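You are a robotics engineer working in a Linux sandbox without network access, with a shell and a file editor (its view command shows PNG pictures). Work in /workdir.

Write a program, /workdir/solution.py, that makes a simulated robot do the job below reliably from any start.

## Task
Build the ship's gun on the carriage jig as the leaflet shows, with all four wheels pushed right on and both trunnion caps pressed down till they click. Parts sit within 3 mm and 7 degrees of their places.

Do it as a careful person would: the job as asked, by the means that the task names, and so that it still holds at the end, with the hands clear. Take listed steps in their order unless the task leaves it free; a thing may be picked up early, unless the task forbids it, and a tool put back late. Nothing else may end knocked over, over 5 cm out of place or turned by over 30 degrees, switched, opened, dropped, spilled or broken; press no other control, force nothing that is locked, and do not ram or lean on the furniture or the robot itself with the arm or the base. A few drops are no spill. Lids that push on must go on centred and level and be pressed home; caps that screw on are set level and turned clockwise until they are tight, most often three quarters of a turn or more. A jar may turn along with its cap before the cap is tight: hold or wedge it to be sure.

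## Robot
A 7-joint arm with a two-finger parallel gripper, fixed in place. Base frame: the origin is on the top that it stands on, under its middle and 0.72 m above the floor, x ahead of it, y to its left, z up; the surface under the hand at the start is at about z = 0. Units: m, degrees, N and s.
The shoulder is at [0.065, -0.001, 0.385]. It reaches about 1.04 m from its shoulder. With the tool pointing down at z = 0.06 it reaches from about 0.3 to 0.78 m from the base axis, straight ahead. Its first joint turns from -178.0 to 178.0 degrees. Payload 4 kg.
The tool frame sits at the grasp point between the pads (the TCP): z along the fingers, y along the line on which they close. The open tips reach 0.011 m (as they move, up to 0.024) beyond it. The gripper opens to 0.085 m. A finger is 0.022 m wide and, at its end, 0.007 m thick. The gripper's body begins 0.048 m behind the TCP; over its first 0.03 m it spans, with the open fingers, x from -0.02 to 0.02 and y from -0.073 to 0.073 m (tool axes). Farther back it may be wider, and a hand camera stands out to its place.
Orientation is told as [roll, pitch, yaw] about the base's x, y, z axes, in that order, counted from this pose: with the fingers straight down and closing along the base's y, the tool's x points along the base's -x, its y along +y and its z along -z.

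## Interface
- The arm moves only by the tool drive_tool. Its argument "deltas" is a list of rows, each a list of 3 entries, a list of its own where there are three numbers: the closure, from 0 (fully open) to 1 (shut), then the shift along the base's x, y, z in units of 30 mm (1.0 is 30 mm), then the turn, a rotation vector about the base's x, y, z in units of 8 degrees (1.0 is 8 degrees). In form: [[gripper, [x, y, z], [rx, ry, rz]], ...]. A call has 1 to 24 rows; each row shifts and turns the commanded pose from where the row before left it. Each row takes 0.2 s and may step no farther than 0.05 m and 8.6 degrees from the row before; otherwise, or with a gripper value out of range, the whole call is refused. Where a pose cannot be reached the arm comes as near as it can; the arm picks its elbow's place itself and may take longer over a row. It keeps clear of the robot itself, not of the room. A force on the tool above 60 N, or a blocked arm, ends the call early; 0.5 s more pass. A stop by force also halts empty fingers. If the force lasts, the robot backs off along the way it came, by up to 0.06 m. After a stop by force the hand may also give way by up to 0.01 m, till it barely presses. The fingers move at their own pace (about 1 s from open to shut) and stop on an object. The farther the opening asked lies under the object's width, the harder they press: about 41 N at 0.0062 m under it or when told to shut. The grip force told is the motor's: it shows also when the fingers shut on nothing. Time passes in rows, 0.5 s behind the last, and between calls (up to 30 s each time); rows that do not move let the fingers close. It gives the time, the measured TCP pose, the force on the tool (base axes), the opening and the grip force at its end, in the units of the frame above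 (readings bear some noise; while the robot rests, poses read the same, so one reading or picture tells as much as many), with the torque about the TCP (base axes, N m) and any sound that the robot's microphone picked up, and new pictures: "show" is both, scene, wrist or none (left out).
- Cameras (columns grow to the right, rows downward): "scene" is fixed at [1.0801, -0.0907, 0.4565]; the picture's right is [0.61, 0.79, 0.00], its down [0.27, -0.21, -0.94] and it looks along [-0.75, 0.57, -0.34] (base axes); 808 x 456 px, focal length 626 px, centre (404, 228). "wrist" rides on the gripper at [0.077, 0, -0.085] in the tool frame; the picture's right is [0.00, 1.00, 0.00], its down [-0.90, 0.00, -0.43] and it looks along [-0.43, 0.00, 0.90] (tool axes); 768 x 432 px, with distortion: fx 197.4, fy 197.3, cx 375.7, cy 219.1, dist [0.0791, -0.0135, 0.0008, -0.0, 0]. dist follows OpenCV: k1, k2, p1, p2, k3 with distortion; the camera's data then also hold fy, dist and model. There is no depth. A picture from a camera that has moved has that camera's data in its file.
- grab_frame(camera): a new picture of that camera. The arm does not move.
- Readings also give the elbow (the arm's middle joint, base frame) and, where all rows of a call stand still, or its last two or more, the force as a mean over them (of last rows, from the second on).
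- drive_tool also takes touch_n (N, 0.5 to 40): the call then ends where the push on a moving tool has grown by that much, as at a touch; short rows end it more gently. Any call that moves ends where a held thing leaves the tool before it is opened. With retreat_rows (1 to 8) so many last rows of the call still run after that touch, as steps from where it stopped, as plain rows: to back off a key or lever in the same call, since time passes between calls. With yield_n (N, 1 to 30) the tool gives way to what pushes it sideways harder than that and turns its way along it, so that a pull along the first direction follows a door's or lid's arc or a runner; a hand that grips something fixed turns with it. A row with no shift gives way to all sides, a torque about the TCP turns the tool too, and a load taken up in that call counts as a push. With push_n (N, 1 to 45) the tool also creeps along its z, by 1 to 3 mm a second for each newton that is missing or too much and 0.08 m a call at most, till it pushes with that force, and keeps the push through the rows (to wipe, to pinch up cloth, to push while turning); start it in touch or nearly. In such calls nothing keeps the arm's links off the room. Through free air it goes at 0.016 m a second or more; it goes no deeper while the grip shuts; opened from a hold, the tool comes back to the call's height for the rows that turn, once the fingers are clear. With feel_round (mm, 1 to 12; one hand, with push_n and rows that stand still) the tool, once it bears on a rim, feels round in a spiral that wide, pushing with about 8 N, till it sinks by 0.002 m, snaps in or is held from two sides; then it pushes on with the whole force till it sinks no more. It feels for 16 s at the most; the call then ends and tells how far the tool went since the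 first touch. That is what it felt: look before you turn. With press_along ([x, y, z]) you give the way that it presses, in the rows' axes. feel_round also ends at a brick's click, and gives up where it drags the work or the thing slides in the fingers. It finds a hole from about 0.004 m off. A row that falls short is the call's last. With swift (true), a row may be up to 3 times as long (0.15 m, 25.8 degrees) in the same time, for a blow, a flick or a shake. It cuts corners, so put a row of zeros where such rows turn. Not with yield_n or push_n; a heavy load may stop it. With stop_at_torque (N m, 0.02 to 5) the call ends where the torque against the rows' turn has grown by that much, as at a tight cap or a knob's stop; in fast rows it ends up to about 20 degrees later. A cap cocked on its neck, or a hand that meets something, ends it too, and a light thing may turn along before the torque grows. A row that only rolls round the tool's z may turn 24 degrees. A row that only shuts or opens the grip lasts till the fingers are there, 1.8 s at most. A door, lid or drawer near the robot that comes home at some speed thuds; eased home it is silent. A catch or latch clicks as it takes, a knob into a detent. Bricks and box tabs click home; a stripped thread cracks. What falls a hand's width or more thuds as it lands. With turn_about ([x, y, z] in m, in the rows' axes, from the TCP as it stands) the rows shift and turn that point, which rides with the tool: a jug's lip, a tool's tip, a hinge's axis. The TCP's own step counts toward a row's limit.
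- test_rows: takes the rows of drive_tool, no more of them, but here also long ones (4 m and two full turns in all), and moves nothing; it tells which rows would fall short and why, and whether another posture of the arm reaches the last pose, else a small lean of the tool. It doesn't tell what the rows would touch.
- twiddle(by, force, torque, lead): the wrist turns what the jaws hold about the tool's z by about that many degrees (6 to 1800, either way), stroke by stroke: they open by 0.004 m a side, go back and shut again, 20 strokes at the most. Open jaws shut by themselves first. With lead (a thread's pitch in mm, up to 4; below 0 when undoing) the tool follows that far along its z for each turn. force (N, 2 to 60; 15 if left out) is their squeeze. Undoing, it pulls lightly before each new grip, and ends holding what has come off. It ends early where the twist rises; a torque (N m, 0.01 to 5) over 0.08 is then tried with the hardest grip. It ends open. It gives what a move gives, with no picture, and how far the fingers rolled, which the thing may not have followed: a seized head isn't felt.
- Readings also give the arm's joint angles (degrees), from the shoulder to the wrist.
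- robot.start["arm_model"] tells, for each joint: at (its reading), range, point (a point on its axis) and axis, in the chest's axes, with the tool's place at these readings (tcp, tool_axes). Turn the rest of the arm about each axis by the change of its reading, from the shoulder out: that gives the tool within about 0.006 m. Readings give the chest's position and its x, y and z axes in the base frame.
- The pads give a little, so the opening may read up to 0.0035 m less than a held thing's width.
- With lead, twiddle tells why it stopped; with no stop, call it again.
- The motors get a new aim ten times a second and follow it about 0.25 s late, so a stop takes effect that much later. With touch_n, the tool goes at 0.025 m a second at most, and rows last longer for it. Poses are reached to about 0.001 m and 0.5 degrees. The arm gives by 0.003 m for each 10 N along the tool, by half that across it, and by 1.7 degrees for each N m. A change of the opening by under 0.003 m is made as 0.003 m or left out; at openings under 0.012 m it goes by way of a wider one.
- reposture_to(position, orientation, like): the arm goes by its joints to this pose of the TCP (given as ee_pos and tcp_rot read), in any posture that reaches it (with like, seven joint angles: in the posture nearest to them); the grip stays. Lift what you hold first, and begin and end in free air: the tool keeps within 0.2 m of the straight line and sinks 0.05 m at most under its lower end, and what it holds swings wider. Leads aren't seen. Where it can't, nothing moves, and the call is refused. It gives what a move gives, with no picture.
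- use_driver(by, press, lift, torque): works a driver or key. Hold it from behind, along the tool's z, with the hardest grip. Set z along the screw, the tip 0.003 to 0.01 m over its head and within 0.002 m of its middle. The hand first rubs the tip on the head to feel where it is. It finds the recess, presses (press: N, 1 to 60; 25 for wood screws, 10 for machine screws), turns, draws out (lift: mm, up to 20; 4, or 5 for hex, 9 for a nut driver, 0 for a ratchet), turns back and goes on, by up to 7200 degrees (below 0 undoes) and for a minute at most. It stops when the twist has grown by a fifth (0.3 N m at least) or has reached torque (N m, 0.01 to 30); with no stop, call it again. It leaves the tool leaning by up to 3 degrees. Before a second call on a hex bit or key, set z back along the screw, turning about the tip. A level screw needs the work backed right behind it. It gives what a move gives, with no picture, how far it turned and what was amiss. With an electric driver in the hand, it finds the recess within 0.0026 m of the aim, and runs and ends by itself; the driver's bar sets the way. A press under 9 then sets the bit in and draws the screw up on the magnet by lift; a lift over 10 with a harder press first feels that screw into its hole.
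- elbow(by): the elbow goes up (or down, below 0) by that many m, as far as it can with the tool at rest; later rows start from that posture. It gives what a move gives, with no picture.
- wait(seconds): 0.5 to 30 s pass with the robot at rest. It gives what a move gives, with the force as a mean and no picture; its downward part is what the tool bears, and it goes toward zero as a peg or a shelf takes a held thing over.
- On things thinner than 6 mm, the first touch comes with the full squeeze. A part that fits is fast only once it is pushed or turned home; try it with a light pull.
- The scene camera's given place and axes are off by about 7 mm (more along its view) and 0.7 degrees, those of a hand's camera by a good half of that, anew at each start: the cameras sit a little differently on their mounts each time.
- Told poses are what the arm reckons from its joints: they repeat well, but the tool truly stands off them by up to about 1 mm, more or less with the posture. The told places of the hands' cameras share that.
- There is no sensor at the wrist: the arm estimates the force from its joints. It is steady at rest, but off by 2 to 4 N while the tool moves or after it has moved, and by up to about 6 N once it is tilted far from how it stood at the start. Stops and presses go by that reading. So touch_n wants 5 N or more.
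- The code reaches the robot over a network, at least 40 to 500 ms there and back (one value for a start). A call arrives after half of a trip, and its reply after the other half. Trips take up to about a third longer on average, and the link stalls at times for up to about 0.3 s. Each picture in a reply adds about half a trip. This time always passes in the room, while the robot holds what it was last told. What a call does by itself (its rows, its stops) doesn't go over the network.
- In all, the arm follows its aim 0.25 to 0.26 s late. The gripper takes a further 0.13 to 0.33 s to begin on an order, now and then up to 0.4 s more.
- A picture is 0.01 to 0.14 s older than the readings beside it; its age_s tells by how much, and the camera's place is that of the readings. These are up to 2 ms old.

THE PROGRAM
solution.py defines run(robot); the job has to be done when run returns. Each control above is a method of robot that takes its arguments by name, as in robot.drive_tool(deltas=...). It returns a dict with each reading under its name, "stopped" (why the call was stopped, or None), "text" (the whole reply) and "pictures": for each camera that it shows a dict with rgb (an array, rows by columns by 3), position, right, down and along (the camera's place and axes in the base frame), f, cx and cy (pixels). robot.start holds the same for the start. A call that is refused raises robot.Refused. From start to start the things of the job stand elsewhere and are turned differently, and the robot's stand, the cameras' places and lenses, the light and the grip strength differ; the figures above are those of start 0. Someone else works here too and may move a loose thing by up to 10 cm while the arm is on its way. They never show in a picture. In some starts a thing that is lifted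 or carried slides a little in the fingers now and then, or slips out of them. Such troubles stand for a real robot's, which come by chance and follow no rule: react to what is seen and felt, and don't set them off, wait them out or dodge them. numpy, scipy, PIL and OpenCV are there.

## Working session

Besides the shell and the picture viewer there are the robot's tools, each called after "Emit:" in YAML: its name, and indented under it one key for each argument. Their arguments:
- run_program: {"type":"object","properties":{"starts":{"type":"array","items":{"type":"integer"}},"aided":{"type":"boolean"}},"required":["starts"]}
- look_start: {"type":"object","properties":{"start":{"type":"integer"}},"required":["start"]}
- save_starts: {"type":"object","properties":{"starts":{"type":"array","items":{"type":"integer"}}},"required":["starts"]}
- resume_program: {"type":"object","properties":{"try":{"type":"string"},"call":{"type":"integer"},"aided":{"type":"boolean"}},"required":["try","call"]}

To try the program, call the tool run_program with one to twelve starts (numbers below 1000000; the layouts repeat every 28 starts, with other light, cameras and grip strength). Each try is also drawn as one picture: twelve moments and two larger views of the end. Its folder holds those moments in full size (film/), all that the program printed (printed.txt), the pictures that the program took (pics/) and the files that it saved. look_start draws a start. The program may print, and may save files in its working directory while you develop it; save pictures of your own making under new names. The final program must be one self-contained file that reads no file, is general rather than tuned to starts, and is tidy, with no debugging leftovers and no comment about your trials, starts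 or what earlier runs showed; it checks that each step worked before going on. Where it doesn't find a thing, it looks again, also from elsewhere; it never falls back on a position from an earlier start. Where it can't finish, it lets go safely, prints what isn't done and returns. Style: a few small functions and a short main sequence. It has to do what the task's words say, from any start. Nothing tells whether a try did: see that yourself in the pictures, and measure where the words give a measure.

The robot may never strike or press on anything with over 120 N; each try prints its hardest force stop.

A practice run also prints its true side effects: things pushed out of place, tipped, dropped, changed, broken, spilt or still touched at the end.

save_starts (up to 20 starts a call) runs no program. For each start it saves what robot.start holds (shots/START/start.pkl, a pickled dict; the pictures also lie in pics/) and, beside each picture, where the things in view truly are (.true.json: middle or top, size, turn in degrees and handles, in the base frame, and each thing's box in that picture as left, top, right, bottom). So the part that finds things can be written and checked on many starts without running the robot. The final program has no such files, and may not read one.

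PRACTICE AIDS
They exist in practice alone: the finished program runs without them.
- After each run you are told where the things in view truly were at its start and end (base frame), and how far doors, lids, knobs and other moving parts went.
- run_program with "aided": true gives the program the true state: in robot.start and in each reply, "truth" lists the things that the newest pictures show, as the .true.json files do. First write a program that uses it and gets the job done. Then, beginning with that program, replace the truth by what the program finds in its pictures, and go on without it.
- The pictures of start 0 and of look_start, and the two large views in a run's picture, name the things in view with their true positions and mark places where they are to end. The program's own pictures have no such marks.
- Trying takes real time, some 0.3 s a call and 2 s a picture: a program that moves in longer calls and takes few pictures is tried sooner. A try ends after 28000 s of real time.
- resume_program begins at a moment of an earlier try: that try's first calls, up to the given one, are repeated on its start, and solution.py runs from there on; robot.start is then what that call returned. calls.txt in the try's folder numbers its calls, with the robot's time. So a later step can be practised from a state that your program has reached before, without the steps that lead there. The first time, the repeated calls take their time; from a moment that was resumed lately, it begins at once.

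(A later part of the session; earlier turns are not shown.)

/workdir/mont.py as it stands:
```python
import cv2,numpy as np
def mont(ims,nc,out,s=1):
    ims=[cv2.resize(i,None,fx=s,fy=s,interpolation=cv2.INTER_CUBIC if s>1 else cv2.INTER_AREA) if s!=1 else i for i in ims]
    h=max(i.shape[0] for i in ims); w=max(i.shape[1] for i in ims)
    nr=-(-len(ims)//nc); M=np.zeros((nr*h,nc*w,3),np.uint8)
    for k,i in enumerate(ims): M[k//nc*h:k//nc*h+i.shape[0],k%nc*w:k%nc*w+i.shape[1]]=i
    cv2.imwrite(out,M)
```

```bash
cd /workdir && ls -la . src && wc -l src/*.py dbg.py lg.py && cat build.sh
```

```text
.:
total 264
drwxr-xr-x  8 agent agent  4096 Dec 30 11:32 .
drwxr-xr-x 22 root  root   4096 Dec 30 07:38 ..
-rwxr-xr-x  1 agent agent   176 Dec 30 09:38 build.sh
-rw-r--r--  1 agent agent  2992 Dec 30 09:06 cal0.py
-rw-r--r--  1 agent agent  5208 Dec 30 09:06 cal006.pkl
-rw-r--r--  1 agent agent   241 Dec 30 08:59 crop.py
-rw-r--r--  1 agent agent   735 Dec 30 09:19 dat.py
-rw-r--r--  1 agent agent  1745 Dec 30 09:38 dbg.py
-rw-r--r--  1 agent agent  2207 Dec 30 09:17 ex.py
-rw-r--r--  1 agent agent  1234 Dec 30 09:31 ex2.py
-rw-r--r--  1 agent agent  1558 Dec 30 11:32 ex3.py
-rw-r--r--  1 agent agent   928 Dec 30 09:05 geo.py
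-rw-r--r--  1 agent agent  1801 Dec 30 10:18 lg.py
-rw-r--r--  1 agent agent 64063 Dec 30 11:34 lib.py
-rw-r--r--  1 agent agent  2066 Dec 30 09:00 lib0.py
-rw-r--r--  1 agent agent  1612 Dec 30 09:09 meas.py
-rw-r--r--  1 agent agent   411 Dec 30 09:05 mont.py
drwxr-xr-x  2 agent agent  4096 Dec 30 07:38 pics
drwxr-xr-x 16 agent agent  4096 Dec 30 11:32 runs
drwxr-xr-x 30 agent agent  4096 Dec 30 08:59 shots
-rw-r--r--  1 agent agent 65808 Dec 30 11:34 solution.py
drwxr-xr-x  2 agent agent  4096 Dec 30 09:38 src
drwxr-xr-x  3 agent agent  4096 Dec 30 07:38 start0
-rw-r--r--  1 agent agent  1134 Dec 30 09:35 t_bias.py
-rw-r--r--  1 agent agent   713 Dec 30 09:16 t_board.py
-rw-r--r--  1 agent agent  1605 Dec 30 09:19 t_col.py
-rw-r--r--  1 agent agent  2509 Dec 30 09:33 t_id.py
-rw-r--r--  1 agent agent  2457 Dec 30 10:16 t_plan.py
-rw-r--r--  1 agent agent  1095 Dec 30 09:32 t_room.py
-rw-r--r--  1 agent agent  1715 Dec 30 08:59 tab.py
-rw-r--r--  1 agent agent   531 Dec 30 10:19 tmp_touch.py
drwxr-xr-x  2 agent agent  4096 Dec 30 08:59 v

src:
total 88
drwxr-xr-x 2 agent agent  4096 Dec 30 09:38 .
drwxr-xr-x 8 agent agent  4096 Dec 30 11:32 ..
-rw-r--r-- 1 agent agent  8870 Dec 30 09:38 a_geom.py
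-rw-r--r-- 1 agent agent  9646 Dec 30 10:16 b_hand.py
-rw-r--r-- 1 agent agent  3805 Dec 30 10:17 bb_kinds.py
-rw-r--r-- 1 agent agent  9331 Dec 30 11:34 c_view.py
-rw-r--r-- 1 agent agent 12813 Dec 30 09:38 d_fit.py
-rw-r--r-- 1 agent agent 10092 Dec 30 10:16 e_bench.py
-rw-r--r-- 1 agent agent  9506 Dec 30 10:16 f_job.py
  223 src/a_geom.py
  214 src/b_hand.py
   92 src/bb_kinds.py
  192 src/c_view.py
  246 src/d_fit.py
  210 src/e_bench.py
  220 src/f_job.py
   39 dbg.py
   37 lg.py
 1473 total
#!/bin/bash
# usage: build.sh [extra files...]  -> solution.py (and lib.py without the extras)
cd /workdir; cat $(LC_ALL=C ls src/*.py) > lib.py; cat lib.py "$@" > solution.py
```

```bash
cd /workdir && cat src/a_geom.py src/b_hand.py
```

```text
"""Builds the ship's gun on the carriage jig, in the order of the leaflet.

Lengths are in mm, angles in degrees, and a pose is a 4 x 4 matrix. Parts are found by
fitting their shapes to the hand camera's pictures, which are calibrated on the mat's grid.
"""
import itertools
from dataclasses import dataclass
from functools import lru_cache

import cv2
import numpy as np
from scipy.optimize import least_squares
from scipy.spatial import ConvexHull
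from scipy.spatial.transform import Rotation


class Mishap(Exception):
    """Something went wrong that is worth another try."""


class Unfinished(Exception):
    """A step could not be done."""


# ---------------------------------------------------------------- poses

X, Y, Z = np.eye(3)


def shift(x=0.0, y=0.0, z=0.0):
    pose = np.eye(4)
    pose[:3, 3] = x, y, z
    return pose


def turn(axis, degrees=1.0):
    pose = np.eye(4)
    pose[:3, :3] = cv2.Rodrigues(np.radians(degrees) * np.asarray(axis, float))[0]
    return pose


def nudge(vector):
    """The pose of a shift (first three numbers) and a rotation vector (last three)."""
    return shift(*vector[:3]) @ turn(vector[3:6])


def rotation_vector(pose):
    return np.degrees(Rotation.from_matrix(pose[:3, :3]).as_rotvec())


def offset(a, b):
    """The nudge that leads from pose a to pose b, in the axes of a."""
    between = inv(a) @ b
    return np.r_[between[:3, 3], rotation_vector(between)]


def inv(pose):
    return np.linalg.inv(pose)


def apply(pose, points):
    return np.asarray(points) @ pose[:3, :3].T + pose[:3, 3]


def norm(vectors):
    return np.linalg.norm(vectors, axis=-1)


def unit(vectors):
    return vectors / (norm(vectors)[..., None] + 1e-12)


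def wrap(degrees):
    return (degrees + 180) % 360 - 180


def heading(vector):
    return np.degrees(np.arctan2(vector[1], vector[0]))


# ---------------------------------------------------------------- shapes

def triangulate(outline):
    """Cuts a counter-clockwise polygon into triangles, ear by ear."""
    def left(a, b, c):
        (x1, y1), (x2, y2) = outline[b] - outline[a], outline[c] - outline[a]
        return x1 * y2 - x2 * y1

    rest, faces = list(range(len(outline))), []
    while len(rest) > 2:
        a, b, c = rest[:3]
        covered = (min(left(a, b, p), left(b, c, p), left(c, a, p)) > -1e-9 for p in rest[3:])
        if len(rest) == 3 or (left(a, b, c) > 1e-9 and not any(covered)):
            faces.append((a, b, c))
            del rest[1]
        else:
            rest.append(rest.pop(0))
    return faces


def prism(outline, half):
    """Triangles of a counter-clockwise (x, z) outline drawn out to y = +-half."""
    outline = np.array(outline, float)
    near, far = (np.insert(outline, 1, y, axis=1) for y in (-half, half))
    faces = []
    for a, b, c in triangulate(outline):
        faces += [near[[a, b, c]], far[[c, b, a]]]
    for b in range(len(outline)):
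        faces += [[near[b - 1], far[b - 1], far[b]], [near[b - 1], far[b], near[b]]]
    return np.array(faces)


def lathe(outline, sides=32):
    """Triangles of an (x, radius) outline, given towards +x, spun round the x axis."""
    angles = 2 * np.pi * (np.arange(sides) + 0.5) / sides
    rings = np.array([np.c_[np.full(sides, x), r * np.cos(angles), r * np.sin(angles)]
                      for x, r in outline])
    a, b = rings[:-1], rings[1:]
    a2, b2 = np.roll(a, -1, 1), np.roll(b, -1, 1)
    return np.concatenate([np.stack([a, a2, b2], 2), np.stack([a, b2, b], 2)]).reshape(-1, 3, 3)


def block(x0, x1, y0, y1, z0, z1):
    return prism([(x0, z0), (x1, z0), (x1, z1), (x0, z1)], (y1 - y0) / 2) + Y * (y0 + y1) / 2


def notch(middle, width, level, depth, chamfer=1.2):
    """Outline of a chamfered notch, towards +x; it is cut upwards for a positive depth."""
    a, b, lip = middle - width / 2, middle + width / 2, level + np.sign(depth) * chamfer
    return [(a - chamfer, level), (a, lip), (a, level + depth),
            (b, level + depth), (b, lip), (b + chamfer, level)]


def mirrored(outline):
    return [(-x, r) for x, r in outline[::-1]] + outline


def crosswise(faces):
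    """Turns triangles so that what ran along x runs along y."""
    return apply(turn(Z, 90), faces)


class Shape:
    """A solid: its triangles, points on its skin, and points along its edges."""

    def __init__(self, *pieces, spacing=1.5):
        faces = np.concatenate(pieces)
        normals = np.cross(faces[:, 1] - faces[:, 0], faces[:, 2] - faces[:, 0])
        keep = norm(normals) > 1e-6
        self.faces, self.normals = faces[keep], unit(normals[keep])
        self.low, self.high = faces.min((0, 1)), faces.max((0, 1))
        self.middle = (self.low + self.high) / 2
        self.radius = norm(self.high - self.middle)
        self._sample_edges(spacing)
        self._sample_skin(norm(normals[keep]) / 2, spacing)

    def _sample_edges(self, spacing):
        owner, rows = {}, []
        for face, normal in zip(self.faces.round(5), self.normals):
            for a, b in zip(face, np.roll(face, -1, 0)):
                owner[tuple(a), tuple(b)] = normal
        for (a, b), normal in owner.items():
            other = owner.get((b, a), -normal)
            if a < b and normal @ other < 0.9999:
                step = np.subtract(b, a)
                count = max(1, round(norm(step) / spacing))
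                rows += [(a + step * (k + 0.5) / count, unit(step), normal, other)
                         for k in range(count)]
        self.edge, self.along, self.left, self.right = np.array(rows).transpose(1, 0, 2)
        self.sharp = (self.left * self.right).sum(1) < 0.6

    def _sample_skin(self, areas, spacing):
        random = np.random.default_rng(0)
        face = random.choice(len(areas), int(2 * areas.sum() / spacing ** 2), p=areas / areas.sum())
        inner = np.einsum("nk,nkd->nd", random.dirichlet([1, 1, 1], len(face)), self.faces[face])
        self.skin, self.skin_normals = inner, self.normals[face]
        points = np.vstack([self.edge[self.sharp], self.faces.reshape(-1, 3), inner])
        self.hull = points[np.unique((points / 2).round(), axis=0, return_index=True)[1]]


# ---------------------------------------------------------------- the kit

AXLE = Shape(
    crosswise(prism([(-30, 0), *notch(0, 40.4, 0, 3), (30, 0), (30, 20),
                     *notch(20, 8.6, 20, -5)[::-1], *notch(-20, 8.6, 20, -5)[::-1], (-30, 20)], 7)),
    crosswise(lathe(mirrored([(29, 4.5), (42, 4.5), (45, 2.8), (45, 0)]))) + 10 * Z)
PIN = apply(turn(Y, -90), lathe([(46, 0), (46, 1.5), (51, 1.5), (53, 0.4), (53, 0)], 12))
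CHEEK = Shape(
    prism([(-63, 0), *notch(-43, 14.4, 0, 5), *notch(45, 14.4, 0, 5), (63, 0), (63, 47),
           *notch(37, 10.4, 47, -9)[::-1], (7, 47), (7, 39), (-9, 39), (-9, 31), (-25, 31),
           (-25, 23), (-41, 23), (-41, 16), (-63, 16)], 4), PIN + 25 * X, PIN + 49 * X)
WHEEL = Shape(crosswise(lathe([(-5, 4.7), (-5, 15.5), (5, 15.5), (5, 4.7), (-5, 4.7)], 48)))
QUOIN = Shape(
    prism([(-20, 0), *notch(0, 14.4, 0, 5), (20, 0), (20, 13), (-4, 23), (-20, 23)], 11),
    lathe([(-30, 0), (-30, 1.5), (-28, 3.7), (-25.5, 3.9), (-23, 2), (-19, 2)], 16) + 17 * Z)
BARREL = Shape(
    lathe([(-102, 0), (-102, 1.8), (-100, 4.3), (-97, 5), (-94, 4.5), (-92, 2.7), (-90, 3),
           (-86, 14.7), (-82, 15), (-82, 13.8), (-42, 12.8), (-42, 13.7), (-39, 13.7),
           (-39, 12.5), (11, 11.8), (11, 12.7), (14, 12.7), (14, 11.2), (70, 8.8), (70, 9.6),
           (72, 9.6), (72, 8.7), (76, 8.7), (83, 10.5), (87, 9.5), (87, 0)]),
    crosswise(lathe(mirrored([(24, 5), (24, 0)]))), spacing=2)
CAP = Shape(prism([(-17, 0), (-5.5, 0), (-4.5, 1.3), (4.5, 1.3), (5.5, 0), (17, 0), (17, 5),
                   *[(7.4 * np.cos(a), 2.3 + 7.4 * np.sin(a))
                     for a in np.radians(np.linspace(21.4, 158.6, 11))], (-17, 5)], 4.5), spacing=1)
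JIG = Shape(
    prism([(-62, 9), (62, 9), (62, 35), *notch(44, 14.4, 35, -7)[::-1],
           *notch(-44, 14.4, 35, -7)[::-1], (-62, 35)], 20),
    block(-75, 75, -50, 50, 0, 10), spacing=2.5)

# The board's frame has its origin in the middle of its top, with x along its length.
BOARD_HALF = np.array([340.0, 165.0])
BOARD_THICKNESS = 9.0
GRID = 20.0
HOLDERS = Shape(
    *[block(-241, -191, y + side, y + side + 5, 0, 10) for y in (55, 110) for side in (-9.3, 4.3)],
    *[block(x - 20, x + 20, y + side, y + side + 5, 0, 6)
      for x in (140, 202) for y in (-40, -95) for side in (-10.2, 5.2)],
    *[block(x + side, x + side + 5, y - 10, y + 10, 0, 6)
      for x in (140, 202) for y in (-40, -95) for side in (-20, 15)],
    *[block(x - 3, x + 3, y - 3, y + 3, 0, 7) for x in (264.5, 285.5) for y in (-40, -95)],
    *[block(x - 2, x + 2, y - 4, y + 4, 0, 21) for x in (223, 237.5) for y in (60, 100)],
    *[block(221, 239.5, y - 4, y + 4, 0, 14) for y in (60, 100)],
    block(142, 150, 74, 86, 0, 4), spacing=2)


# ---------------------------------------------------------------- the hand and the arm

FULL_GAP = 85.0
DOWN = np.diag([-1.0, 1.0, -1.0, 1.0])


def tip(gap):
    """How far the finger tips reach beyond the TCP at an opening."""
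    return np.sqrt(57.5 ** 2 - (gap / 2 - 5.5) ** 2) - 33


class Cloud:
    """Points, sorted into cells so that the far ones are soon passed over."""

    def __init__(self, points, cell=14.0):
        keys = np.floor(points / cell) @ [1e6, 1e3, 1]
        order = np.argsort(keys)
        self.points = points[order]
        self.cells = [*np.unique(keys[order], return_index=True)[1], len(points)]
        self.samples, self.span = self.points[self.cells[:-1]], cell * 3 ** 0.5


class Solids:
    """Convex pieces, each given by its corners."""

    def __init__(self, pieces):
        planes = [np.unique(ConvexHull(piece).equations.round(5), axis=0) for piece in pieces]
        most = max(map(len, planes))
        self.planes = np.stack([np.resize(p, (most, 4)) for p in planes], 1).reshape(-1, 4)
        self.pieces = pieces
        spokes = [(a + b) / 2 for piece in pieces for a, b in itertools.product(piece, piece)]
        self.points = np.unique(np.round(spokes, 2), axis=0)

    def distances(self, points, pose=np.eye(4)):
        """How far each point is from the pieces at a pose, negative inside."""
        planes = (self.planes @ inv(pose)).astype(np.float32)
        heights = planes[:, :3] @ points.T.astype(np.float32)
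        heights += planes[:, 3:]
        return heights.reshape(-1, len(self.pieces), len(points)).max(0).min(0)

    def distance(self, cloud, pose, enough):
        """How far a cloud is from the pieces at a pose, if that is less than enough."""
        rough = self.distances(cloud.samples, pose)
        close = np.flatnonzero(rough < min(rough.min(), enough) + cloud.span)
        if len(close) == 0 or rough.min() < 0:
            return rough.min()
        points = np.vstack([cloud.points[cloud.cells[k]:cloud.cells[k + 1]] for k in close])
        return self.distances(points, pose).min()


def corners(x0, x1, y0, y1, z0, z1):
    return np.array(list(itertools.product((x0, x1), (y0, y1), (z0, z1))), float)


@lru_cache(None)
def hand_shape(gap):
    """The hand at an opening, in the tool's frame: fingers and links first, then the body."""
    y, z, elbow = gap / 2, tip(gap), (55 + gap / 12, -63 - gap * 0.28)
    links = [(11, [(y, z), (y + 7.5, z), (y + 7.5, z - 38), (y, z - 38)]),
             (13.5, [(y + 1, z - 31), (y + 9, z - 28), (y + 31, z - 46), (y + 31, z - 57),
                     (y + 1, z - 50)]),
             (19.5, [(y + 1, z - 41), (y + 10, z - 37), (y + 15, z - 46), (20, -82), (6, -76)]),
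             (14, [(y + 19, z - 50), (y + 31, z - 46), (elbow[0] + 8, elbow[1] + 2),
                   (elbow[0] + 6, elbow[1] - 7), (30, -92), (30, -76)])]
    pieces = [np.array([(x, side * a, b) for x in (-half, half) for a, b in outline])
              for half, outline in links for side in (-1, 1)]
    return Solids(pieces + [corners(-20, 20, -38, 38, -90, -48), corners(-62, 40, -42, 42, -150, -76),
                            corners(60, 105, -17, 17, -125, -76), corners(-48, 90, -48, 48, -190, -150),
                            corners(-48, 48, -48, 48, -355, -190)])


class Kinematics:
    """The arm's joints for a tool pose, in the posture with the elbow on top."""

    def __init__(self, start):
        model = start["arm_model"]
        chest = shift(*np.multiply(start["chest position"], 1000))
        chest[:3, :3] = np.transpose(start["chest axes"])
        self.at = np.array(model["at"])
        self.points = apply(chest, np.multiply(model["point"], 1000))
        self.axes = unit(np.array(model["axis"]) @ chest[:3, :3].T)
        tool = shift(*np.multiply(model["tcp"], 1000))
        tool[:3, :3] = Rotation.from_matrix(np.transpose(model["tool_axes"])).as_matrix()
        self.tool = chest @ tool
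        self.base = np.r_[self.points[0, :2], self.points[1, 2]]

    def forward(self, joints):
        """The tool's pose, and each joint's point and axis."""
        pose, points, axes = np.eye(4), [], []
        for point, axis, angle in zip(self.points, self.axes, joints - self.at):
            points.append(apply(pose, point))
            axes.append(pose[:3, :3] @ axis)
            step = turn(axis, angle)
            step[:3, 3] = point - step[:3, :3] @ point
            pose = pose @ step
        return pose @ self.tool, np.array(points), np.array(axes)

    def wrist(self, goal):
        """Where the wrist is from the shoulder, and the share of the arm's length that this takes."""
        upper, lower, hand = norm(np.diff([*self.points[1::2], self.tool[:3, 3]], axis=0))
        wrist = apply(goal, -Z * hand) - self.base
        return wrist, norm(wrist - 5 * unit(wrist * [1, 1, 0])) / (upper + lower)

    def within_reach(self, goal):
        return 0.335 < self.wrist(goal)[1] < 0.982

    def solve(self, goal):
        """The joints at a tool pose, or None where it is out of reach."""
        if not self.within_reach(goal):
            return None
        wrist = self.wrist(goal)[0]
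        bearing = heading(wrist)
        joints = np.array([bearing, 45, 0, 80, 0, 55, wrap(heading(goal[:3, 0]) - bearing)])
        free = [0, 1, 3, 4, 5, 6]
        for _ in range(40):
            tool, points, axes = self.forward(joints)
            error = np.r_[(goal - tool)[:3, 3] / 5, rotation_vector(goal @ inv(tool))]
            if norm(error) < 0.3:
                return wrap(joints)
            slopes = np.c_[np.radians(np.cross(axes, tool[:3, 3] - points)) / 5, axes][free].T
            step = np.linalg.solve(slopes.T @ slopes + 0.003 * np.eye(6), slopes.T @ error)
            joints[free] += step * min(1, 30 / abs(step).max())
        return None

    def strain(self, goal):
        """A cost for a pose that grows as the joints near their ends."""
        joints = self.solve(goal)
        if joints is None or (abs(joints) > [165, 120, 90, 144.5, 75, 108, 158]).any():
            return np.inf
        return (max(0, abs(joints[6]) - 110) / 20 + max(0, abs(joints[4]) - 40) / 15
                + max(0, 35 - joints[3]) / 12 + max(0, joints[3] - 138) / 6)

    def winding(self, goal):
        """The tool's spin, counted through the joints and so not wrapped."""
        joints = self.solve(goal)
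        return joints[0] + joints[6] - 0.5 * joints[4]


def lean_and_spin(pose):
    """Splits a tool's orientation into its lean from straight down and its spin."""
    axis = np.cross(-Z, pose[:3, 2])
    lean = unit(axis) * np.degrees(np.arctan2(norm(axis), -pose[2, 2]))
    return lean, heading((turn(-lean) @ pose @ DOWN)[:3, 0])


class Arm:
    """Moves the tool, and keeps the commanded pose and the latest readings."""

    def __init__(self, robot):
        self.robot, self.reply = robot, robot.start
        self.kinematics = Kinematics(robot.start)
        self.aim, self.lag = self.pose, np.zeros(3)
        self.closure = 1 - min(self.gap / FULL_GAP, 1)

    @property
    def pose(self):
        pose = shift(*np.multiply(self.reply["ee_pos"], 1000))
        pose[:3, :3] = Rotation.from_euler("xyz", self.reply["tcp_rot"], degrees=True).as_matrix()
        return pose @ DOWN

    @property
    def gap(self):
        return self.reply["finger_gap"] * 1000

    @property
    def force(self):
        return np.array(self.reply["contact_force"])

    def follow(self, poses, **options):
        """Drives through poses, one to a row. Returns whether it got to the end."""
        for first in range(0, len(poses), 24):
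            chain = [self.aim] + poses[first:first + 24]
            rows = [[float(self.closure), ((b - a)[:3, 3] / 30).tolist(),
                     (rotation_vector(b @ inv(a)) / 8).tolist()] for a, b in zip(chain, chain[1:])]
            self.reply = self.robot.drive_tool(deltas=rows, show="none", **options)
            self.aim = chain[-1]
            if self.reply["stopped"] or "out of reach" in self.reply["text"]:
                self.aim = self.pose
                return False
        return True

    def route(self, start, goal, step=40.0):
        """Poses on the straight way to a goal, spinning the way that the last joint allows."""
        (lean0, spin0), (lean1, spin1) = lean_and_spin(start), lean_and_spin(goal)
        spin = wrap(spin1 - spin0)
        if abs(spin) > 15 and self.kinematics.solve(goal) is not None:
            now = self.reply["joint angles"]
            wanted = self.kinematics.winding(goal) - (now[0] + now[6] - 0.8 * now[2] - 0.5 * now[4])
            spin = wanted + wrap(spin - wanted)
        way = (goal - start)[:3, 3]
        count = int(np.ceil(max(norm(way) / step, (abs(spin) + norm(lean1 - lean0)) / 8) - 1e-6))
        return [shift(*(start[:3, 3] + t * way)) @ turn(lean0 + t * (lean1 - lean0))
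                @ turn(Z, spin0 + t * spin) @ DOWN for t in np.arange(1, count + 1) / count]

    def move(self, goal, step=40.0, **options):
        return self.follow(self.route(self.aim, goal, step), **options)

    def settle(self, goal):
        """Moves to a pose close by, and makes up for what the joints fall short of it."""
        self.lag = np.zeros(3)
        self.move(goal, 8)
        note("settle", (goal - self.pose)[:3, 3])

    def reach(self, goal, **options):
        return self.move(shift(*self.lag) @ goal, 4, **options)

    def open_to(self, gap):
        self.closure = 1 - np.clip(gap / FULL_GAP, 0, 1)
        self.follow([self.aim])

    def picture(self, camera="wrist"):
        return self.robot.grab_frame(camera=camera)["pictures"][camera]
```

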